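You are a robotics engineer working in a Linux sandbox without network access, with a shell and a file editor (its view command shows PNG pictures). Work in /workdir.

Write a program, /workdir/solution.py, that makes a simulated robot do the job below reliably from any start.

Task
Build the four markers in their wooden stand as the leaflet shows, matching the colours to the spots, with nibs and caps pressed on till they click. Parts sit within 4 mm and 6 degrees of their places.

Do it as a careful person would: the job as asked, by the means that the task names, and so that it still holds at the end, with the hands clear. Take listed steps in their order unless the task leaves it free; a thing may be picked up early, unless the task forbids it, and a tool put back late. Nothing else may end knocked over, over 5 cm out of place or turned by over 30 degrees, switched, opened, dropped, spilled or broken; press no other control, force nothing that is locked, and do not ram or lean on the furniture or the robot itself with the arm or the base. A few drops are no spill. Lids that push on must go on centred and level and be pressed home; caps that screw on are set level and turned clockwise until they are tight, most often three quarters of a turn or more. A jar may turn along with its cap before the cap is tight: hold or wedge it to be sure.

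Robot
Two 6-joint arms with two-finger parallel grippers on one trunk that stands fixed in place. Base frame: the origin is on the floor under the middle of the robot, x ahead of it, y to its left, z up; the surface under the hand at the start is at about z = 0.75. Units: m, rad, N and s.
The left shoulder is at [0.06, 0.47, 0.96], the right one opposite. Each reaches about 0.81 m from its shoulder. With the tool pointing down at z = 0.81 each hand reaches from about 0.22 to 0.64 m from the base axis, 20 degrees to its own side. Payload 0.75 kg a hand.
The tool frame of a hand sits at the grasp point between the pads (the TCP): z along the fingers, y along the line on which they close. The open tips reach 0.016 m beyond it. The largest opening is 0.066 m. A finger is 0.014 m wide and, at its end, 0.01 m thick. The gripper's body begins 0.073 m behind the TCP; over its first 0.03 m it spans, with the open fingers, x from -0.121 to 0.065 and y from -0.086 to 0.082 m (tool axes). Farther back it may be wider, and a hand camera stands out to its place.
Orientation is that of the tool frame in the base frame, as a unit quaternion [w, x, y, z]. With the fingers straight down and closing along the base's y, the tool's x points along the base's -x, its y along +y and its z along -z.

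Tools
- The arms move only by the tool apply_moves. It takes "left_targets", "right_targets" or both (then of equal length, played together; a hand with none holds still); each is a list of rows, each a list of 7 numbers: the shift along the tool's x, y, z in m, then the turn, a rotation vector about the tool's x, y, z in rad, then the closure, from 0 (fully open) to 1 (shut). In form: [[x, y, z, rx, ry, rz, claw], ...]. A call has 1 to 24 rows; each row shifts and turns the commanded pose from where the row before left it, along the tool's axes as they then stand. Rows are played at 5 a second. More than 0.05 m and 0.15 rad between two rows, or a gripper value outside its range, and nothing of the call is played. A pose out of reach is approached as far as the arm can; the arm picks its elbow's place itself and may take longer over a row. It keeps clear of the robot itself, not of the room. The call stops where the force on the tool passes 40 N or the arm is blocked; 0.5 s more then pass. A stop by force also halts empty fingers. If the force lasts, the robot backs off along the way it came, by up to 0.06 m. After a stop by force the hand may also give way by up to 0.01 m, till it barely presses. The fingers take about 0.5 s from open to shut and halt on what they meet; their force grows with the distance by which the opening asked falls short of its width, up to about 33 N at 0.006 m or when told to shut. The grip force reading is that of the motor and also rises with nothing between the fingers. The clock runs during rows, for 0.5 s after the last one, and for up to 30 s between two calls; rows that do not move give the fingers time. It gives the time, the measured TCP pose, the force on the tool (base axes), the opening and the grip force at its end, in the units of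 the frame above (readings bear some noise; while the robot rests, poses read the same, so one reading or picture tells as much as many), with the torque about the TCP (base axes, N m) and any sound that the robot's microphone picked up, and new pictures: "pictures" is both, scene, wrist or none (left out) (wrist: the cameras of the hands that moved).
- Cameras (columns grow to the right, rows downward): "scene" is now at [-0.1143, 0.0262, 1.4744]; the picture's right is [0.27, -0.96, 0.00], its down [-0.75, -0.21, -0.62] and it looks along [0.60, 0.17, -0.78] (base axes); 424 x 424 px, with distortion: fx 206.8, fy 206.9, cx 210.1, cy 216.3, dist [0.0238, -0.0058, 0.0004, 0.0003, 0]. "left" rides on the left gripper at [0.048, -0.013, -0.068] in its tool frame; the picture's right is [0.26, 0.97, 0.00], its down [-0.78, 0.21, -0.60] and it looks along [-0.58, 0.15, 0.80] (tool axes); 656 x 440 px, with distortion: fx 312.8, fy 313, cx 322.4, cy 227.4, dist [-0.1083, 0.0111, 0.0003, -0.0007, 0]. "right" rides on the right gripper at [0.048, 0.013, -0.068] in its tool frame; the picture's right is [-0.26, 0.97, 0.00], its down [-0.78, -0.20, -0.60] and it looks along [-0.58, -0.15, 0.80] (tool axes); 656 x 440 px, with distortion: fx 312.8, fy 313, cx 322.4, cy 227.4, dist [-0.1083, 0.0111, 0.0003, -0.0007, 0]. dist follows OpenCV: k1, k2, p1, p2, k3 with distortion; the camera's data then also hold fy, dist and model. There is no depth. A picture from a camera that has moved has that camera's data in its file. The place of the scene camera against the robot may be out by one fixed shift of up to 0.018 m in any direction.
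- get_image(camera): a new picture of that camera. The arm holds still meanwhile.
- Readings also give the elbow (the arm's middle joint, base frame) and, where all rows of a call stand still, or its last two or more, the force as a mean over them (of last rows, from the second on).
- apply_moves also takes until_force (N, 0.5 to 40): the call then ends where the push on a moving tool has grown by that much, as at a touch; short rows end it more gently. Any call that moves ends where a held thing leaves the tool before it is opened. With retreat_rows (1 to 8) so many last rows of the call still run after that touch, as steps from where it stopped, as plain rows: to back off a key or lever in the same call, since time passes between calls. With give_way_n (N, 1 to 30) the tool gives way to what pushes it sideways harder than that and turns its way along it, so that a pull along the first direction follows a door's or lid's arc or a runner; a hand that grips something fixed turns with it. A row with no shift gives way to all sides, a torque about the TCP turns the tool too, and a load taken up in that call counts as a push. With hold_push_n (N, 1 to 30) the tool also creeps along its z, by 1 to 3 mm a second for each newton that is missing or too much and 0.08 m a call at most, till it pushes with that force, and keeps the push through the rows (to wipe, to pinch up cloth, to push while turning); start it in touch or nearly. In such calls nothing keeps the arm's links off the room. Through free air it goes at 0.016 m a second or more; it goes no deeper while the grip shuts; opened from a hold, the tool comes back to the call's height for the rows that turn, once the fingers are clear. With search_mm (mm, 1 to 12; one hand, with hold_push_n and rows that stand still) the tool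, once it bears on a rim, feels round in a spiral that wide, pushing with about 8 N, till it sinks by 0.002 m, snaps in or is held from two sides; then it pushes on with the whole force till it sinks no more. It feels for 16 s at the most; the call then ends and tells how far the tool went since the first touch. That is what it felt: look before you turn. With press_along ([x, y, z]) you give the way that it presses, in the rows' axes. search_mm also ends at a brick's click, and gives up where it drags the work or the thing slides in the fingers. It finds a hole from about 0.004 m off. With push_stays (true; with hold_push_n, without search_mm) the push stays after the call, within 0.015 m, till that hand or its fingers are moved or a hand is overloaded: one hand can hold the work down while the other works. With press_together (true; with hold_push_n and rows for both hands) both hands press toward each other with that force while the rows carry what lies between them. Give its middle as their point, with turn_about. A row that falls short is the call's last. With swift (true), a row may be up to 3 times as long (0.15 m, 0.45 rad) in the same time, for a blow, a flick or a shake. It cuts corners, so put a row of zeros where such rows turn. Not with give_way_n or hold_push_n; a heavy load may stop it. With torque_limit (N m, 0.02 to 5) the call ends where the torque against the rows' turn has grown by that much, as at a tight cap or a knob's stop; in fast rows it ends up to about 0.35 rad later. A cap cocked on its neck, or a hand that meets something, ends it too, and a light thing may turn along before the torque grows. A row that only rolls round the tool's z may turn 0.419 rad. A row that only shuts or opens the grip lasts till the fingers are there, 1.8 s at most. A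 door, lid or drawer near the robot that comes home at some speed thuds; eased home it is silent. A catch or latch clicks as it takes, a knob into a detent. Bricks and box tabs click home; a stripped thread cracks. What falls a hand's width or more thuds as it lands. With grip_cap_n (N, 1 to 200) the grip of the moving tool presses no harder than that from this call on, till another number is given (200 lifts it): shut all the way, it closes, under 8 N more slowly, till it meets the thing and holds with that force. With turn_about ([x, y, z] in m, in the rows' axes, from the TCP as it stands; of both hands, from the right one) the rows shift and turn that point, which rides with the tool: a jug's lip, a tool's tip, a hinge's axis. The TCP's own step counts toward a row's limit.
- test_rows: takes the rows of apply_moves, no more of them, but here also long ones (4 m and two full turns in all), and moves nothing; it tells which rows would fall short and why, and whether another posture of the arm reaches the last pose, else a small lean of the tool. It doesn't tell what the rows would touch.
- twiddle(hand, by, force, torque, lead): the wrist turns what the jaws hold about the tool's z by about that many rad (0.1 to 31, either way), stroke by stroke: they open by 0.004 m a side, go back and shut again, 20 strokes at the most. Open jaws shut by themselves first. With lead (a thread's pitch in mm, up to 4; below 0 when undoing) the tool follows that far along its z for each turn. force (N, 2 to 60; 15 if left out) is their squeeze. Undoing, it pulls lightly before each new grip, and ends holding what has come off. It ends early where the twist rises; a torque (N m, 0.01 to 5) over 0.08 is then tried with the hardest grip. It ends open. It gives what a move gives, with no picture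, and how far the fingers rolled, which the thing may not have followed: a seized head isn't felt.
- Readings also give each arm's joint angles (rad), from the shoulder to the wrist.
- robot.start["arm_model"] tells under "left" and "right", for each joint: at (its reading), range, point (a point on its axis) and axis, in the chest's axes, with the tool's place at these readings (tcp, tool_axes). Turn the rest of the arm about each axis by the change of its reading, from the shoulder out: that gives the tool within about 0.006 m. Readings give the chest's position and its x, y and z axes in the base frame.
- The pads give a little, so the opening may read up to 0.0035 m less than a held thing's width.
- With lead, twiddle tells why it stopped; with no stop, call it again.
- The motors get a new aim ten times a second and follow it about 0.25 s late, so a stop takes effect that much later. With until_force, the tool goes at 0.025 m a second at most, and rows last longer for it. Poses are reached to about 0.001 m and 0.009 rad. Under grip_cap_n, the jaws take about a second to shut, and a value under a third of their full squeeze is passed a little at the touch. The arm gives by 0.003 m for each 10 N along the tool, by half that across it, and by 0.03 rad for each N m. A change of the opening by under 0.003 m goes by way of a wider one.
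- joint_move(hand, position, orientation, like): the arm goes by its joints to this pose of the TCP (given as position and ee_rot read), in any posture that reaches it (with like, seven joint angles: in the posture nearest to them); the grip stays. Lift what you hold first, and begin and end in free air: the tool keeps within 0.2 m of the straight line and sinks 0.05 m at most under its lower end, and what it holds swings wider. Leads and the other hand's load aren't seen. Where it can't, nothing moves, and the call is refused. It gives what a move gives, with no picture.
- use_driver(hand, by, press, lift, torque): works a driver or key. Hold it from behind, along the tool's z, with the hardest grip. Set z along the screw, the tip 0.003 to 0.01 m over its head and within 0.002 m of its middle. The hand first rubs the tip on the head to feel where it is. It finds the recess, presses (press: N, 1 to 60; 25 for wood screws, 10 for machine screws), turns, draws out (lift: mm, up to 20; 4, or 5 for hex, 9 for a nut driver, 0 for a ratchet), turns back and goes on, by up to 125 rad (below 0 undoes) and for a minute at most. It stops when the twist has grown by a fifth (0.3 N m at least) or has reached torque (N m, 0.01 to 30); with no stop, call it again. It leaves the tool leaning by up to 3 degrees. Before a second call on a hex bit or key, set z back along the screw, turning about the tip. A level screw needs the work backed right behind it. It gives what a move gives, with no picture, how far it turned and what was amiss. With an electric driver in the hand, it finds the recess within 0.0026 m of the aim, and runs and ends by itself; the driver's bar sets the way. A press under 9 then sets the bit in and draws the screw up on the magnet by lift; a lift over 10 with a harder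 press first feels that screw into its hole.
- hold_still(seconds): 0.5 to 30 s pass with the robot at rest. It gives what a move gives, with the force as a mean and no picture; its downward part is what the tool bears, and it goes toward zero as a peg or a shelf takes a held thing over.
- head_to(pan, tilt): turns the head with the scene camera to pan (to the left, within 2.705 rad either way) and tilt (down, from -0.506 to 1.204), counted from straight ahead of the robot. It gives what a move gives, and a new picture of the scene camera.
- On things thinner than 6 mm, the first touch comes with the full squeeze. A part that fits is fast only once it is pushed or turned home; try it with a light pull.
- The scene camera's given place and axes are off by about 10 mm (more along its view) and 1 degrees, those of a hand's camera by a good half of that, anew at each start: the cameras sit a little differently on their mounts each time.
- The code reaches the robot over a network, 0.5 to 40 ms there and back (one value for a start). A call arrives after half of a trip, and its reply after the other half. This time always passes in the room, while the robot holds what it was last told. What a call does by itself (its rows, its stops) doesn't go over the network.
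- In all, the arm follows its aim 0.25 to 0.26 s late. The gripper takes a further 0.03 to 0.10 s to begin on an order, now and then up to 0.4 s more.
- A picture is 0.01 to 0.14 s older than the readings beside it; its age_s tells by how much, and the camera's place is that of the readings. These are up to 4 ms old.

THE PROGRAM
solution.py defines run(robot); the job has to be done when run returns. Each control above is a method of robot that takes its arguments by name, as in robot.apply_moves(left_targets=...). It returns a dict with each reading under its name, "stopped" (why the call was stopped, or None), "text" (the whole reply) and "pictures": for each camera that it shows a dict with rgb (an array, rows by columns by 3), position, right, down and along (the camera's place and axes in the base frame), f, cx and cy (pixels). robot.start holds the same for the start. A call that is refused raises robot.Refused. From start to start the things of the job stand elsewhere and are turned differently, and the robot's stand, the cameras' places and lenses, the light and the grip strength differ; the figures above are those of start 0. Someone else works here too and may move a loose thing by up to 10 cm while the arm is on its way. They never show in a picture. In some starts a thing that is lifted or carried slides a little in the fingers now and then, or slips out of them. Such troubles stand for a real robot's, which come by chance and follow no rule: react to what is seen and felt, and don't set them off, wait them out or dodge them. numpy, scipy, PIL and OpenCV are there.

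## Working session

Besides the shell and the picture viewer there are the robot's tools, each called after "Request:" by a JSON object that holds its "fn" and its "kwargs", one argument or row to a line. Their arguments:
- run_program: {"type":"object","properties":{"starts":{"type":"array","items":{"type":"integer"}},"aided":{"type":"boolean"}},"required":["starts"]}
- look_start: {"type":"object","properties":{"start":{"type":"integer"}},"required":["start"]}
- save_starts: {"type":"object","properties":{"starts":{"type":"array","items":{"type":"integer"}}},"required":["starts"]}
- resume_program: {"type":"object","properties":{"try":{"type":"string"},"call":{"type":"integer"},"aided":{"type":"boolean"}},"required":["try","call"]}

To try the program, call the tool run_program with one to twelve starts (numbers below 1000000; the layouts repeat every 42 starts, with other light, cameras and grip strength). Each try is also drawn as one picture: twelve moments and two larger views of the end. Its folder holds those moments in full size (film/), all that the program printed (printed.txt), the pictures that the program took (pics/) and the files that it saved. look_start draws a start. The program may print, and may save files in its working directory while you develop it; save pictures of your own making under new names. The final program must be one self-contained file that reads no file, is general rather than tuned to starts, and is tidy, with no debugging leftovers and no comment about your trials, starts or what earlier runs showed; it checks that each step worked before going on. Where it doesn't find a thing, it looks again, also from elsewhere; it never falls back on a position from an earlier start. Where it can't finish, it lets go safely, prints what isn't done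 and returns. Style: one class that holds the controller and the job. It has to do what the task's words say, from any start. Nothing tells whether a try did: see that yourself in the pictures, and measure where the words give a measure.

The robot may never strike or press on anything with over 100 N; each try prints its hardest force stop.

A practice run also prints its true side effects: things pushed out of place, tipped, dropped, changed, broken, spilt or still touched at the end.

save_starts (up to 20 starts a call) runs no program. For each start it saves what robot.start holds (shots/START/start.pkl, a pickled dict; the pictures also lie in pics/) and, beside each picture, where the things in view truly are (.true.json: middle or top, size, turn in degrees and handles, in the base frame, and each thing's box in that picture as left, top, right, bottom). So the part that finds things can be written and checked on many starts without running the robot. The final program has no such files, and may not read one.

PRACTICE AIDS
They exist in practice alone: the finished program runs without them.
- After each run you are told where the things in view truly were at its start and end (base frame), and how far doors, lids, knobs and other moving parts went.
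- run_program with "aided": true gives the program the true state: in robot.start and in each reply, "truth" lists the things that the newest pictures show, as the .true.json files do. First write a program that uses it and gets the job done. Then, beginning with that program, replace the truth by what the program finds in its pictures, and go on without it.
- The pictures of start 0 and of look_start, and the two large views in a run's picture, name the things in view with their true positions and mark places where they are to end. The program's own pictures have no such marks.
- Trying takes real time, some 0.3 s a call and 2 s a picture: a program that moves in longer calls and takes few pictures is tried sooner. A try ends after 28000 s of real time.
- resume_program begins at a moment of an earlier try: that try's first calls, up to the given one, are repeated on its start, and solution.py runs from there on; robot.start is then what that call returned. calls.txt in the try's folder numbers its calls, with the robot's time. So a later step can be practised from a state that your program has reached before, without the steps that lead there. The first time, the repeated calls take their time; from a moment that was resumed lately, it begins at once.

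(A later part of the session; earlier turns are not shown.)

Request:
{"fn": "run_program", "kwargs": {
  "starts": [491,492,493,494,496,497]
}}

```text
start 491: the program ran to its end; ended at 997 s after 680 calls; force stops 0; side effects: none; picture: runs/041_start491/film.png
truly, at the start (base frame, m): marker stand middle [0.356, 0.036, 0.768], turned 23.0 degrees; orange marker barrel middle [0.356, 0.226, 0.775], turned -83.0 degrees; orange ink cartridge middle [0.42, -0.205, 0.802], turned -90.0 degrees; purple marker barrel middle [0.359, 0.313, 0.775], turned -87.0 degrees; purple ink cartridge middle [0.42, -0.305, 0.802], turned -90.0 degrees; green marker barrel middle [0.362, 0.175, 0.775], turned -90.0 degrees; green ink cartridge middle [0.42, -0.155, 0.802], turned -90.0 degrees; blue marker barrel middle [0.364, 0.272, 0.775], turned -86.0 degrees; blue ink cartridge middle [0.42, -0.255, 0.802], turned -90.0 degrees; marker nib middle [0.36, -0.155, 0.797], turned -90.0 degrees; orange round cap middle [0.3, -0.305, 0.789], turned -90.0 degrees; marker nib middle [0.36, -0.205, 0.797], turned -90.0 degrees; purple round cap middle [0.3, -0.255, 0.789], turned -90.0 degrees; marker nib middle [0.36, -0.255, 0.797], turned -90.0 degrees; green round cap middle [0.3, -0.205, 0.789], turned -90.0 degrees; marker nib middle [0.36, -0.305, 0.797], turned -90.0 degrees
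truly, at the end (base frame, m): marker stand middle [0.356, 0.035, 0.768], turned 22.0 degrees; orange marker barrel middle [0.278, 0.011, 0.802], turned -158.0 degrees; purple marker barrel middle [0.328, 0.032, 0.802], turned -158.0 degrees; green marker barrel middle [0.378, 0.053, 0.802], turned -158.0 degrees; blue marker barrel middle [0.428, 0.073, 0.802], turned -158.0 degrees; orange round cap middle [0.278, 0.011, 0.883], turned 84.0 degrees; marker nib middle [0.378, 0.053, 0.865], turned 143.0 degrees; purple round cap middle [0.328, 0.032, 0.883], turned 68.0 degrees; marker nib middle [0.428, 0.073, 0.865], turned 142.0 degrees; green round cap middle [0.378, 0.053, 0.883], turned 68.0 degrees; marker nib middle [0.328, 0.032, 0.865], turned 157.0 degrees; blue round cap middle [0.428, 0.073, 0.883], turned -68.0 degrees; wooden pumpkin middle [0.31, 0.54, 0.775], turned -90.0 degrees; plywood gravestone middle [0.358, 0.552, 0.779], turned -90.0 degrees; forked tree middle [0.442, 0.552, 0.809], turned -90.0 degrees; wooden pumpkin middle [0.31, 0.48, 0.775], turned -90.0 degrees

start 492: the program ran to its end; ended at 1005 s after 671 calls; force stops 0; side effects: none; picture: runs/041_start492/film.png
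truly, at the start (base frame, m): marker stand middle [0.384, 0.057, 0.768], turned 100.0 degrees; orange marker barrel middle [0.359, 0.274, 0.775], turned -94.0 degrees; orange ink cartridge middle [0.42, -0.155, 0.802], turned -90.0 degrees; purple marker barrel middle [0.362, 0.371, 0.775], turned -93.0 degrees; purple ink cartridge middle [0.42, -0.255, 0.802], turned -90.0 degrees; green marker barrel middle [0.362, 0.225, 0.775], turned -90.0 degrees; green ink cartridge middle [0.42, -0.105, 0.802], turned -90.0 degrees; blue marker barrel middle [0.363, 0.321, 0.775], turned -82.0 degrees; blue ink cartridge middle [0.42, -0.205, 0.802], turned -90.0 degrees; marker nib middle [0.36, -0.105, 0.797], turned -90.0 degrees; orange round cap middle [0.3, -0.255, 0.789], turned -90.0 degrees; marker nib middle [0.36, -0.155, 0.797], turned -90.0 degrees; purple round cap middle [0.3, -0.205, 0.789], turned -90.0 degrees; marker nib middle [0.36, -0.205, 0.797], turned -90.0 degrees; green round cap middle [0.3, -0.155, 0.789], turned -90.0 degrees; marker nib middle [0.36, -0.255, 0.797], turned -90.0 degrees
truly, at the end (base frame, m): marker stand middle [0.387, 0.055, 0.768], turned 98.0 degrees; orange marker barrel middle [0.392, -0.026, 0.802], turned -172.0 degrees; purple marker barrel middle [0.384, 0.028, 0.802], turned -172.0 degrees; green marker barrel middle [0.376, 0.081, 0.802], turned -172.0 degrees; blue marker barrel middle [0.368, 0.134, 0.802], turned -172.0 degrees; marker nib middle [0.392, -0.026, 0.865], turned 173.0 degrees; orange round cap middle [0.392, -0.026, 0.883], turned 69.0 degrees; marker nib middle [0.384, 0.028, 0.865], turned 70.0 degrees; purple round cap middle [0.384, 0.028, 0.883], turned 68.0 degrees; marker nib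 middle [0.368, 0.134, 0.865], turned 158.0 degrees; green round cap middle [0.376, 0.081, 0.883], turned 68.0 degrees; marker nib middle [0.376, 0.081, 0.865], turned 139.0 degrees; blue round cap middle [0.368, 0.134, 0.883], turned -67.0 degrees; wooden pumpkin middle [0.31, 0.59, 0.775], turned -90.0 degrees; wooden pumpkin middle [0.31, 0.53, 0.775], turned -90.0 degrees; plywood gravestone middle [0.358, 0.602, 0.779], turned -90.0 degrees

start 493: the program ran to its end; ended at 1010 s after 673 calls; force stops 0; side effects: none; picture: runs/041_start493/film.png
truly, at the start (base frame, m): marker stand middle [0.363, 0.122, 0.768], turned 150.0 degrees; orange marker barrel middle [0.362, 0.325, 0.775], turned -90.0 degrees; orange ink cartridge middle [0.42, -0.105, 0.802], turned -90.0 degrees; purple marker barrel middle [0.362, 0.425, 0.775], turned -90.0 degrees; purple ink cartridge middle [0.42, -0.205, 0.802], turned -90.0 degrees; green marker barrel middle [0.364, 0.273, 0.775], turned -87.0 degrees; green ink cartridge middle [0.42, -0.055, 0.802], turned -90.0 degrees; blue marker barrel middle [0.363, 0.385, 0.775], turned -91.0 degrees; blue ink cartridge middle [0.42, -0.155, 0.802], turned -90.0 degrees; marker nib middle [0.36, -0.055, 0.797], turned -90.0 degrees; orange round cap middle [0.3, -0.205, 0.789], turned -90.0 degrees; marker nib middle [0.36, -0.105, 0.797], turned -90.0 degrees; purple round cap middle [0.3, -0.155, 0.789], turned -90.0 degrees; marker nib middle [0.36, -0.155, 0.797], turned -90.0 degrees; green round cap middle [0.3, -0.105, 0.789], turned -90.0 degrees; marker nib middle [0.36, -0.205, 0.797], turned -90.0 degrees
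truly, at the end (base frame, m): marker stand middle [0.365, 0.118, 0.768], turned 149.0 degrees; orange marker barrel middle [0.431, 0.07, 0.802], turned -121.0 degrees; purple marker barrel middle [0.384, 0.098, 0.802], turned -121.0 degrees; green marker barrel middle [0.338, 0.125, 0.802], turned -121.0 degrees; blue marker barrel middle [0.291, 0.153, 0.802], turned 148.0 degrees; marker nib middle [0.431, 0.07, 0.865], turned -61.0 degrees; orange round cap middle [0.431, 0.07, 0.883], turned 59.0 degrees; marker nib middle [0.291, 0.153, 0.865], turned 74.0 degrees; purple round cap middle [0.384, 0.098, 0.883], turned 75.0 degrees; marker nib middle [0.338, 0.125, 0.865], turned 164.0 degrees; green round cap middle [0.338, 0.125, 0.883], turned 29.0 degrees; marker nib middle [0.384, 0.098, 0.865], turned 90.0 degrees; blue round cap middle [0.291, 0.153, 0.883], turned 133.0 degrees; wooden pumpkin middle [0.31, 0.58, 0.775], turned -90.0 degrees; plywood bat middle [0.358, 0.572, 0.772], turned -90.0 degrees; plywood ghost middle [0.4, 0.57, 0.788], turned -90.0 degrees

start 494: the program ran to its end; ended at 938 s after 640 calls; force stops 0; side effects: none; picture: runs/041_start494/film.png
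truly, at the start (base frame, m): marker stand middle [0.48, 0.182, 0.768], turned 48.0 degrees; orange marker barrel middle [0.457, 0.38, 0.775], turned -94.0 degrees; orange ink cartridge middle [0.52, -0.055, 0.802], turned -90.0 degrees; purple marker barrel middle [0.454, 0.475, 0.775], turned -89.0 degrees; purple ink cartridge middle [0.52, -0.155, 0.802], turned -90.0 degrees; green marker barrel middle [0.458, 0.325, 0.775], turned -98.0 degrees; green ink cartridge middle [0.52, -0.005, 0.802], turned -90.0 degrees; blue marker barrel middle [0.463, 0.432, 0.775], turned -96.0 degrees; blue ink cartridge middle [0.52, -0.105, 0.802], turned -90.0 degrees; marker nib middle [0.46, -0.005, 0.797], turned -90.0 degrees; orange round cap middle [0.4, -0.155, 0.789], turned -90.0 degrees; marker nib middle [0.46, -0.055, 0.797], turned -90.0 degrees; purple round cap middle [0.4, -0.105, 0.789], turned -90.0 degrees; marker nib middle [0.46, -0.105, 0.797], turned -90.0 degrees; green round cap middle [0.4, -0.055, 0.789], turned -90.0 degrees; marker nib middle [0.46, -0.155, 0.797], turned -90.0 degrees
truly, at the end (base frame, m): marker stand middle [0.481, 0.181, 0.768], turned 48.0 degrees; orange marker barrel middle [0.422, 0.126, 0.802], turned -132.0 degrees; purple marker barrel middle [0.458, 0.165, 0.802], turned -132.0 degrees; green marker barrel middle [0.494, 0.206, 0.802], turned -132.0 degrees; blue marker barrel middle [0.53, 0.246, 0.802], turned -132.0 degrees; marker nib middle [0.422, 0.126, 0.865], turned -87.0 degrees; orange round cap middle [0.422, 0.126, 0.883], turned 33.0 degrees; marker nib middle [0.53, 0.246, 0.865], turned -27.0 degrees; purple round cap middle [0.458, 0.166, 0.883], turned -57.0 degrees; marker nib middle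 [0.494, 0.206, 0.865], turned -41.0 degrees; green round cap middle [0.494, 0.206, 0.883], turned -57.0 degrees; marker nib middle [0.458, 0.166, 0.865], turned -117.0 degrees; blue round cap middle [0.531, 0.246, 0.883], turned -57.0 degrees; wooden pumpkin middle [0.41, 0.63, 0.775], turned -90.0 degrees; crimper frame middle [0.433, -0.535, 0.803], turned -90.0 degrees; plywood bat middle [0.458, 0.622, 0.772], turned -90.0 degrees

start 496: the program ran to its end; ended at 1002 s after 674 calls; force stops 0; side effects: none; picture: runs/041_start496/film.png
truly, at the start (base frame, m): marker stand middle [0.342, 0.13, 0.768], turned 164.0 degrees; orange marker barrel middle [0.365, 0.282, 0.775], turned -93.0 degrees; orange ink cartridge middle [0.42, -0.155, 0.802], turned -90.0 degrees; purple marker barrel middle [0.362, 0.375, 0.775], turned -90.0 degrees; purple ink cartridge middle [0.42, -0.255, 0.802], turned -90.0 degrees; green marker barrel middle [0.362, 0.225, 0.775], turned -90.0 degrees; green ink cartridge middle [0.42, -0.105, 0.802], turned -90.0 degrees; blue marker barrel middle [0.362, 0.325, 0.775], turned -90.0 degrees; blue ink cartridge middle [0.42, -0.205, 0.802], turned -90.0 degrees; marker nib middle [0.36, -0.105, 0.797], turned -90.0 degrees; orange round cap middle [0.3, -0.255, 0.789], turned -90.0 degrees; marker nib middle [0.36, -0.155, 0.797], turned -90.0 degrees; purple round cap middle [0.3, -0.205, 0.789], turned -90.0 degrees; marker nib middle [0.36, -0.205, 0.797], turned -90.0 degrees; green round cap middle [0.3, -0.155, 0.789], turned -90.0 degrees; marker nib middle [0.36, -0.255, 0.797], turned -90.0 degrees
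truly, at the end (base frame, m): marker stand middle [0.343, 0.13, 0.768], turned 164.0 degrees; orange marker barrel middle [0.419, 0.1, 0.802], turned -106.0 degrees; purple marker barrel middle [0.367, 0.115, 0.802], turned -107.0 degrees; green marker barrel middle [0.315, 0.13, 0.802], turned 164.0 degrees; blue marker barrel middle [0.263, 0.144, 0.802], turned 164.0 degrees; marker nib middle [0.263, 0.144, 0.865], turned 134.0 degrees; orange round cap middle [0.419, 0.1, 0.883], turned 148.0 degrees; marker nib middle [0.367, 0.115, 0.865], turned 59.0 degrees; purple round cap middle [0.367, 0.115, 0.883], turned 132.0 degrees; marker nib middle [0.315, 0.13, 0.865], turned 61.0 degrees; green round cap middle [0.315, 0.13, 0.883], turned 59.0 degrees; marker nib middle [0.419, 0.1, 0.865], turned 73.0 degrees; blue round cap middle [0.263, 0.144, 0.883], turned -90.0 degrees; wooden pumpkin middle [0.31, 0.59, 0.775], turned -90.0 degrees; wooden pumpkin middle [0.31, 0.53, 0.775], turned -90.0 degrees; plywood gravestone middle [0.358, 0.602, 0.779], turned -90.0 degrees

start 497: the program ran to its end; ended at 1100 s after 704 calls; force stops 0; side effects: none; picture: runs/041_start497/film.png
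truly, at the start (base frame, m): marker stand middle [0.349, 0.21, 0.768], turned 109.0 degrees; orange marker barrel middle [0.362, 0.425, 0.775], turned -90.0 degrees; orange ink cartridge middle [0.42, -0.005, 0.802], turned -90.0 degrees; purple marker barrel middle [0.362, 0.525, 0.775], turned -90.0 degrees; purple ink cartridge middle [0.42, -0.105, 0.802], turned -90.0 degrees; green marker barrel middle [0.363, 0.378, 0.775], turned -98.0 degrees; green ink cartridge middle [0.42, 0.045, 0.802], turned -90.0 degrees; blue marker barrel middle [0.361, 0.489, 0.775], turned -89.0 degrees; blue ink cartridge middle [0.42, -0.055, 0.802], turned -90.0 degrees; marker nib middle [0.36, 0.045, 0.797], turned -90.0 degrees; orange round cap middle [0.3, -0.105, 0.789], turned -90.0 degrees; marker nib middle [0.36, -0.005, 0.797], turned -90.0 degrees; purple round cap middle [0.3, -0.055, 0.789], turned -90.0 degrees; marker nib middle [0.36, -0.055, 0.797], turned -90.0 degrees; green round cap middle [0.3, -0.005, 0.789], turned -90.0 degrees; marker nib middle [0.36, -0.105, 0.797], turned -90.0 degrees
truly, at the end (base frame, m): marker stand middle [0.35, 0.209, 0.768], turned 109.0 degrees; orange marker barrel middle [0.369, 0.13, 0.802], turned -162.0 degrees; purple marker barrel middle [0.352, 0.181, 0.802], turned -161.0 degrees; green marker barrel middle [0.334, 0.232, 0.802], turned -161.0 degrees; blue marker barrel middle [0.317, 0.283, 0.802], turned 109.0 degrees; marker nib middle [0.334, 0.232, 0.865], turned 95.0 degrees; orange round cap middle [0.369, 0.13, 0.883], turned -177.0 degrees; purple round cap middle [0.352, 0.181, 0.883], turned -71.0 degrees; marker nib middle [0.369, 0.13, 0.865], turned -43.0 degrees; green round cap middle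 [0.334, 0.232, 0.883], turned 156.0 degrees; marker nib middle [0.352, 0.181, 0.865], turned -176.0 degrees; blue round cap middle [0.317, 0.283, 0.883], turned -85.0 degrees; hand wheel middle [0.29, -0.676, 0.78], turned -131.0 degrees; crimper frame middle [0.333, -0.485, 0.803], turned -90.0 degrees; wooden pumpkin middle [0.31, 0.68, 0.775], turned -90.0 degrees; tall tree middle [0.442, 0.666, 0.809], turned -90.0 degrees
```

View /workdir/runs/041_start493/film.png

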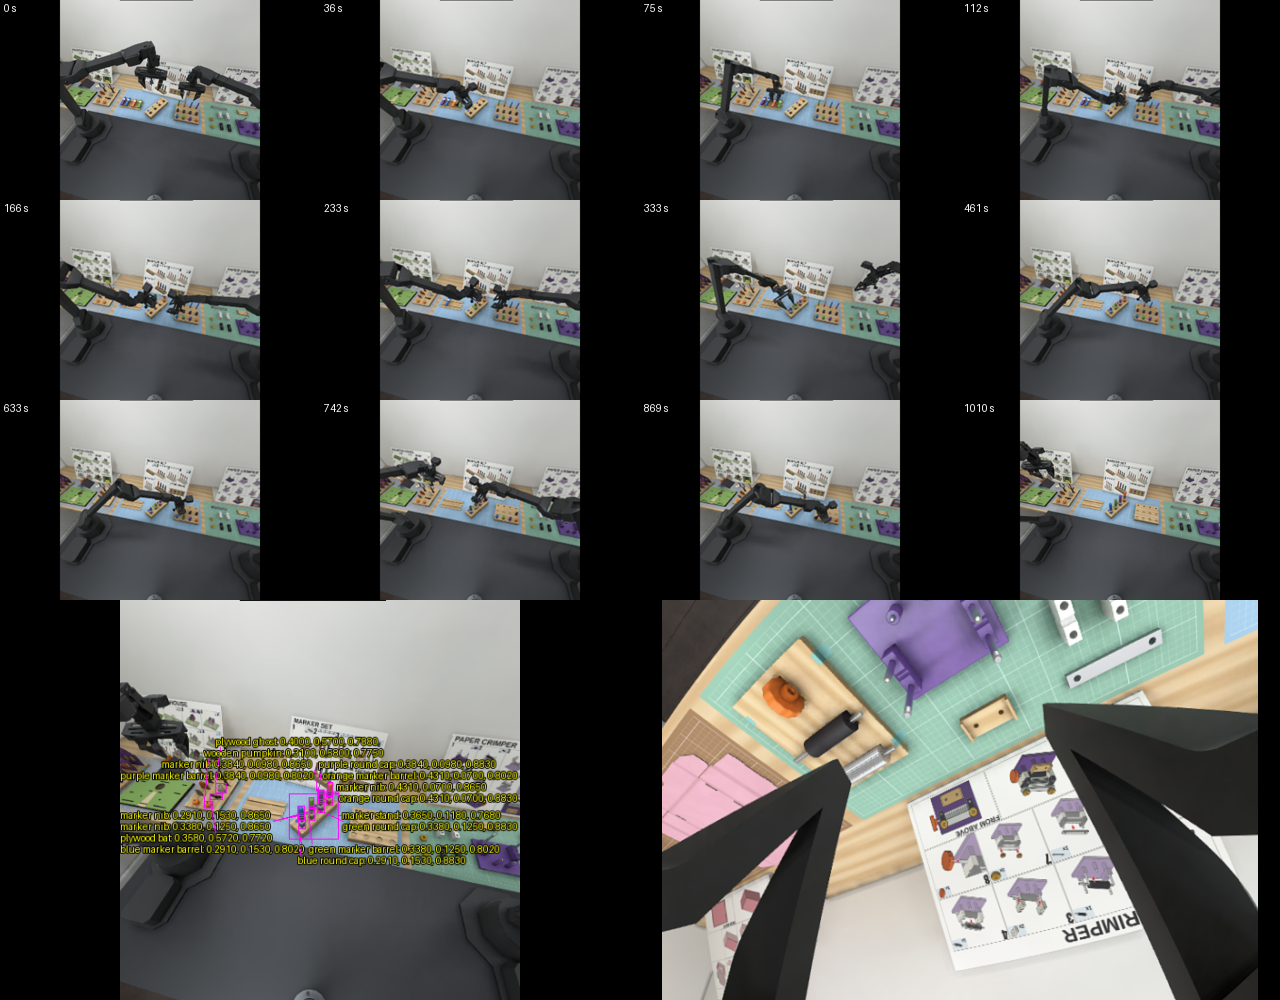

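```bash
cd /workdir; for d in runs/041_*; do echo == $d; cat $d/printed.txt | head -10; done; cp solution.py /workdir/dev/solution_041.py
```

```text
== runs/041_start491
== runs/041_start492
== runs/041_start493
== runs/041_start494
== runs/041_start496
== runs/041_start497
```

Request:
{"fn": "run_program", "kwargs": {
  "starts": [498,499,502,503,1201,2350]
}}

```text
start 498: the program ran to its end; ended at 927 s after 638 calls; force stops 0; side effects: none; picture: runs/042_start498/film.png
truly, at the start (base frame, m): marker stand middle [0.357, 0.133, 0.768], turned -22.0 degrees; orange marker barrel middle [0.362, 0.375, 0.775], turned -90.0 degrees; orange ink cartridge middle [0.42, -0.055, 0.802], turned -90.0 degrees; purple marker barrel middle [0.366, 0.482, 0.775], turned -92.0 degrees; purple ink cartridge middle [0.42, -0.155, 0.802], turned -90.0 degrees; green marker barrel middle [0.356, 0.332, 0.775], turned -94.0 degrees; green ink cartridge middle [0.42, -0.005, 0.802], turned -90.0 degrees; blue marker barrel middle [0.357, 0.429, 0.775], turned -91.0 degrees; blue ink cartridge middle [0.42, -0.105, 0.802], turned -90.0 degrees; marker nib middle [0.36, -0.005, 0.797], turned -90.0 degrees; orange round cap middle [0.3, -0.155, 0.789], turned -90.0 degrees; marker nib middle [0.36, -0.055, 0.797], turned -90.0 degrees; purple round cap middle [0.3, -0.105, 0.789], turned -90.0 degrees; marker nib middle [0.36, -0.105, 0.797], turned -90.0 degrees; green round cap middle [0.3, -0.055, 0.789], turned -90.0 degrees; marker nib middle [0.36, -0.155, 0.797], turned -90.0 degrees
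truly, at the end (base frame, m): marker stand middle [0.357, 0.132, 0.768], turned -22.0 degrees; orange marker barrel middle [0.285, 0.169, 0.802], turned 158.0 degrees; purple marker barrel middle [0.334, 0.149, 0.802], turned -111.0 degrees; green marker barrel middle [0.385, 0.129, 0.802], turned -112.0 degrees; blue marker barrel middle [0.435, 0.109, 0.802], turned -112.0 degrees; marker nib middle [0.285, 0.169, 0.865], turned 113.0 degrees; orange round cap middle [0.285, 0.169, 0.883], turned -7.0 degrees; marker nib middle [0.435, 0.109, 0.865], turned -37.0 degrees; purple round cap middle [0.334, 0.149, 0.883], turned 129.0 degrees; marker nib middle [0.334, 0.149, 0.865], turned 84.0 degrees; green round cap middle [0.385, 0.129, 0.883], turned -96.0 degrees; marker nib middle [0.385, 0.129, 0.865], turned 36.0 degrees; blue round cap middle [0.435, 0.109, 0.883], turned -81.0 degrees; wooden pumpkin middle [0.31, 0.63, 0.775], turned -90.0 degrees; plywood bat middle [0.358, 0.622, 0.772], turned -90.0 degrees; plywood ghost middle [0.4, 0.62, 0.788], turned -90.0 degrees

start 499: the program ran to its end; ended at 962 s after 667 calls; force stops 0; side effects: none; picture: runs/042_start499/film.png
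truly, at the start (base frame, m): marker stand middle [0.467, 0.074, 0.768], turned -12.0 degrees; orange marker barrel middle [0.465, 0.287, 0.775], turned -93.0 degrees; orange ink cartridge middle [0.52, -0.155, 0.802], turned -90.0 degrees; purple marker barrel middle [0.457, 0.365, 0.775], turned -92.0 degrees; purple ink cartridge middle [0.52, -0.255, 0.802], turned -90.0 degrees; green marker barrel middle [0.462, 0.227, 0.775], turned -83.0 degrees; green ink cartridge middle [0.52, -0.105, 0.802], turned -90.0 degrees; blue marker barrel middle [0.462, 0.325, 0.775], turned -90.0 degrees; blue ink cartridge middle [0.52, -0.205, 0.802], turned -90.0 degrees; marker nib middle [0.46, -0.105, 0.797], turned -90.0 degrees; orange round cap middle [0.4, -0.255, 0.789], turned -90.0 degrees; marker nib middle [0.46, -0.155, 0.797], turned -90.0 degrees; purple round cap middle [0.4, -0.205, 0.789], turned -90.0 degrees; marker nib middle [0.46, -0.205, 0.797], turned -90.0 degrees; green round cap middle [0.4, -0.155, 0.789], turned -90.0 degrees; marker nib middle [0.46, -0.255, 0.797], turned -90.0 degrees
truly, at the end (base frame, m): marker stand middle [0.471, 0.07, 0.768], turned -12.0 degrees; orange marker barrel middle [0.393, 0.094, 0.802], turned -101.0 degrees; purple marker barrel middle [0.446, 0.083, 0.802], turned 168.0 degrees; green marker barrel middle [0.499, 0.072, 0.802], turned -102.0 degrees; blue marker barrel middle [0.552, 0.06, 0.802], turned -102.0 degrees; marker nib middle [0.552, 0.06, 0.865], turned -135.0 degrees; orange round cap middle [0.393, 0.094, 0.883], turned 171.0 degrees; marker nib middle [0.393, 0.094, 0.865], turned -146.0 degrees; purple round cap middle [0.446, 0.083, 0.883], turned 62.0 degrees; marker nib middle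 [0.446, 0.083, 0.865], turned -177.0 degrees; green round cap middle [0.499, 0.072, 0.883], turned 18.0 degrees; marker nib middle [0.499, 0.072, 0.865], turned -176.0 degrees; blue round cap middle [0.552, 0.06, 0.883], turned -72.0 degrees; wooden pumpkin middle [0.41, 0.53, 0.775], turned -90.0 degrees; wooden pumpkin middle [0.41, 0.59, 0.775], turned -90.0 degrees; plywood gravestone middle [0.458, 0.602, 0.779], turned -90.0 degrees

start 502: the program ran to its end; ended at 1040 s after 681 calls; force stops 0; side effects: none; picture: runs/042_start502/film.png
truly, at the start (base frame, m): marker stand middle [0.346, 0.046, 0.768], turned 147.0 degrees; orange marker barrel middle [0.365, 0.272, 0.775], turned -92.0 degrees; orange ink cartridge middle [0.42, -0.155, 0.802], turned -90.0 degrees; purple marker barrel middle [0.36, 0.379, 0.775], turned -94.0 degrees; purple ink cartridge middle [0.42, -0.255, 0.802], turned -90.0 degrees; green marker barrel middle [0.359, 0.22, 0.775], turned -85.0 degrees; green ink cartridge middle [0.42, -0.105, 0.802], turned -90.0 degrees; blue marker barrel middle [0.362, 0.325, 0.775], turned -90.0 degrees; blue ink cartridge middle [0.42, -0.205, 0.802], turned -90.0 degrees; marker nib middle [0.36, -0.105, 0.797], turned -90.0 degrees; orange round cap middle [0.3, -0.255, 0.789], turned -90.0 degrees; marker nib middle [0.36, -0.155, 0.797], turned -90.0 degrees; purple round cap middle [0.3, -0.205, 0.789], turned -90.0 degrees; marker nib middle [0.36, -0.205, 0.797], turned -90.0 degrees; green round cap middle [0.3, -0.155, 0.789], turned -90.0 degrees; marker nib middle [0.36, -0.255, 0.797], turned -90.0 degrees
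truly, at the end (base frame, m): marker stand middle [0.346, 0.043, 0.768], turned 146.0 degrees; orange marker barrel middle [0.409, -0.008, 0.802], turned -124.0 degrees; purple marker barrel middle [0.364, 0.022, 0.802], turned -124.0 degrees; green marker barrel middle [0.319, 0.053, 0.802], turned 146.0 degrees; blue marker barrel middle [0.274, 0.083, 0.802], turned 146.0 degrees; marker nib middle [0.319, 0.053, 0.865], turned 175.0 degrees; orange round cap middle [0.409, -0.008, 0.883], turned 72.0 degrees; marker nib middle [0.364, 0.022, 0.865], turned 72.0 degrees; purple round cap middle [0.364, 0.022, 0.883], turned 56.0 degrees; marker nib middle [0.409, -0.008, 0.865], turned 131.0 degrees; green round cap middle [0.319, 0.053, 0.883], turned 131.0 degrees; marker nib middle [0.274, 0.083, 0.865], turned 161.0 degrees; blue round cap middle [0.274, 0.083, 0.883], turned 117.0 degrees; wooden pumpkin middle [0.31, 0.59, 0.775], turned -90.0 degrees; wooden pumpkin middle [0.31, 0.53, 0.775], turned -90.0 degrees; plywood gravestone middle [0.358, 0.602, 0.779], turned -90.0 degrees

start 503: the program ran to its end; ended at 1005 s after 682 calls; force stops 0; side effects: none; picture: runs/042_start503/film.png
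truly, at the start (base frame, m): marker stand middle [0.388, 0.213, 0.768], turned 69.0 degrees; orange marker barrel middle [0.362, 0.423, 0.775], turned -79.0 degrees; orange ink cartridge middle [0.42, -0.005, 0.802], turned -90.0 degrees; purple marker barrel middle [0.362, 0.515, 0.775], turned -92.0 degrees; purple ink cartridge middle [0.42, -0.105, 0.802], turned -90.0 degrees; green marker barrel middle [0.362, 0.375, 0.775], turned -90.0 degrees; green ink cartridge middle [0.42, 0.045, 0.802], turned -90.0 degrees; blue marker barrel middle [0.362, 0.475, 0.775], turned -90.0 degrees; blue ink cartridge middle [0.42, -0.055, 0.802], turned -90.0 degrees; marker nib middle [0.36, 0.045, 0.797], turned -90.0 degrees; orange round cap middle [0.3, -0.105, 0.789], turned -90.0 degrees; marker nib middle [0.36, -0.005, 0.797], turned -90.0 degrees; purple round cap middle [0.3, -0.055, 0.789], turned -90.0 degrees; marker nib middle [0.36, -0.055, 0.797], turned -90.0 degrees; green round cap middle [0.3, -0.005, 0.789], turned -90.0 degrees; marker nib middle [0.36, -0.105, 0.797], turned -90.0 degrees
truly, at the end (base frame, m): marker stand middle [0.388, 0.211, 0.768], turned 69.0 degrees; orange marker barrel middle [0.352, 0.139, 0.802], turned -111.0 degrees; purple marker barrel middle [0.371, 0.188, 0.802], turned -111.0 degrees; green marker barrel middle [0.391, 0.239, 0.802], turned -111.0 degrees; blue marker barrel middle [0.41, 0.29, 0.802], turned -111.0 degrees; marker nib middle [0.371, 0.188, 0.865], turned -5.0 degrees; orange round cap middle [0.352, 0.139, 0.883], turned 68.0 degrees; purple round cap middle [0.371, 0.188, 0.883], turned -51.0 degrees; marker nib middle [0.391, 0.239, 0.865], turned 99.0 degrees; green round cap middle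 [0.391, 0.239, 0.883], turned 159.0 degrees; marker nib middle [0.352, 0.139, 0.865], turned 54.0 degrees; blue round cap middle [0.41, 0.29, 0.883], turned -141.0 degrees; hand wheel middle [0.29, -0.676, 0.78], turned -131.0 degrees; crimper frame middle [0.333, -0.485, 0.803], turned -90.0 degrees; rubber roller middle [0.365, -0.691, 0.773], turned 180.0 degrees; wooden pumpkin middle [0.31, 0.68, 0.775], turned -90.0 degrees
Setback: the hand met something on its way to the purple cartridge
Setback: the hand met something on its way to the purple cartridge

start 1201: the program ran to its end; ended at 156 s after 138 calls; force stops 0; side effects: none; picture: runs/042_start1201/film.png
truly, at the start (base frame, m): marker stand middle [0.348, 0.123, 0.768], turned 4.0 degrees; orange marker barrel middle [0.314, 0.318, 0.775], turned -90.0 degrees; orange ink cartridge middle [0.37, -0.105, 0.802], turned -90.0 degrees; purple marker barrel middle [0.314, 0.429, 0.775], turned -86.0 degrees; purple ink cartridge middle [0.37, -0.205, 0.802], turned -90.0 degrees; green marker barrel middle [0.309, 0.27, 0.775], turned -85.0 degrees; green ink cartridge middle [0.37, -0.055, 0.802], turned -90.0 degrees; blue marker barrel middle [0.311, 0.383, 0.775], turned -92.0 degrees; blue ink cartridge middle [0.37, -0.155, 0.802], turned -90.0 degrees; marker nib middle [0.31, -0.055, 0.797], turned -90.0 degrees; orange round cap middle [0.25, -0.205, 0.789], turned -90.0 degrees; marker nib middle [0.31, -0.105, 0.797], turned -90.0 degrees; purple round cap middle [0.25, -0.155, 0.789], turned -90.0 degrees; marker nib middle [0.31, -0.155, 0.797], turned -90.0 degrees; green round cap middle [0.25, -0.105, 0.789], turned -90.0 degrees; marker nib middle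 [0.31, -0.205, 0.797], turned -90.0 degrees
truly, at the end (base frame, m): marker stand middle [0.348, 0.123, 0.768], turned 4.0 degrees; orange marker barrel middle [0.314, 0.318, 0.775], turned -90.0 degrees; orange ink cartridge middle [0.37, -0.105, 0.802], turned -90.0 degrees; purple marker barrel middle [0.314, 0.429, 0.775], turned -86.0 degrees; purple ink cartridge middle [0.37, -0.205, 0.802], turned -90.0 degrees; green marker barrel middle [0.309, 0.27, 0.775], turned -85.0 degrees; green ink cartridge middle [0.37, -0.055, 0.802], turned -90.0 degrees; blue marker barrel middle [0.311, 0.383, 0.775], turned -92.0 degrees; blue ink cartridge middle [0.37, -0.155, 0.802], turned -90.0 degrees; marker nib middle [0.31, -0.055, 0.797], turned -90.0 degrees; orange round cap middle [0.25, -0.205, 0.789], turned -90.0 degrees; marker nib middle [0.31, -0.105, 0.797], turned -90.0 degrees; purple round cap middle [0.25, -0.155, 0.789], turned -90.0 degrees; marker nib middle [0.31, -0.155, 0.797], turned -90.0 degrees; green round cap middle [0.25, -0.105, 0.789], turned -90.0 degrees; marker nib middle [0.31, -0.205, 0.797], turned -90.0 degrees
Setback: a part of the kit was not found
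Setback: a part of the kit was not found
Setback: a part of the kit was not found
Not finished, as the kit could not be made out. Not in place: all.

start 2350: the program ran to its end; ended at 1048 s after 701 calls; force stops 0; side effects: none; picture: runs/042_start2350/film.png
truly, at the start (base frame, m): marker stand middle [0.346, 0.046, 0.768], turned 147.0 degrees; orange marker barrel middle [0.365, 0.272, 0.775], turned -92.0 degrees; orange ink cartridge middle [0.42, -0.155, 0.802], turned -90.0 degrees; purple marker barrel middle [0.36, 0.379, 0.775], turned -94.0 degrees; purple ink cartridge middle [0.42, -0.255, 0.802], turned -90.0 degrees; green marker barrel middle [0.359, 0.22, 0.775], turned -85.0 degrees; green ink cartridge middle [0.42, -0.105, 0.802], turned -90.0 degrees; blue marker barrel middle [0.362, 0.325, 0.775], turned -90.0 degrees; blue ink cartridge middle [0.42, -0.205, 0.802], turned -90.0 degrees; marker nib middle [0.36, -0.105, 0.797], turned -90.0 degrees; orange round cap middle [0.3, -0.255, 0.789], turned -90.0 degrees; marker nib middle [0.36, -0.155, 0.797], turned -90.0 degrees; purple round cap middle [0.3, -0.205, 0.789], turned -90.0 degrees; marker nib middle [0.36, -0.205, 0.797], turned -90.0 degrees; green round cap middle [0.3, -0.155, 0.789], turned -90.0 degrees; marker nib middle [0.36, -0.255, 0.797], turned -90.0 degrees
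truly, at the end (base frame, m): marker stand middle [0.346, 0.043, 0.768], turned 146.0 degrees; orange marker barrel middle [0.41, -0.008, 0.802], turned -123.0 degrees; purple marker barrel middle [0.365, 0.022, 0.802], turned -124.0 degrees; green marker barrel middle [0.32, 0.052, 0.802], turned 146.0 degrees; blue marker barrel middle [0.275, 0.082, 0.802], turned 147.0 degrees; marker nib middle [0.41, -0.008, 0.865], turned 162.0 degrees; orange round cap middle [0.41, -0.008, 0.883], turned 72.0 degrees; marker nib middle [0.365, 0.022, 0.865], turned 72.0 degrees; purple round cap middle [0.365, 0.022, 0.883], turned 73.0 degrees; marker nib middle [0.275, 0.082, 0.865], turned 88.0 degrees; green round cap middle [0.32, 0.052, 0.883], turned 56.0 degrees; marker nib middle [0.32, 0.052, 0.865], turned 162.0 degrees; blue round cap middle [0.275, 0.082, 0.883], turned -78.0 degrees; wooden pumpkin middle [0.31, 0.59, 0.775], turned -90.0 degrees; wooden pumpkin middle [0.31, 0.53, 0.775], turned -90.0 degrees; plywood gravestone middle [0.358, 0.602, 0.779], turned -90.0 degrees
Setback: the green cartridge did not go in
```

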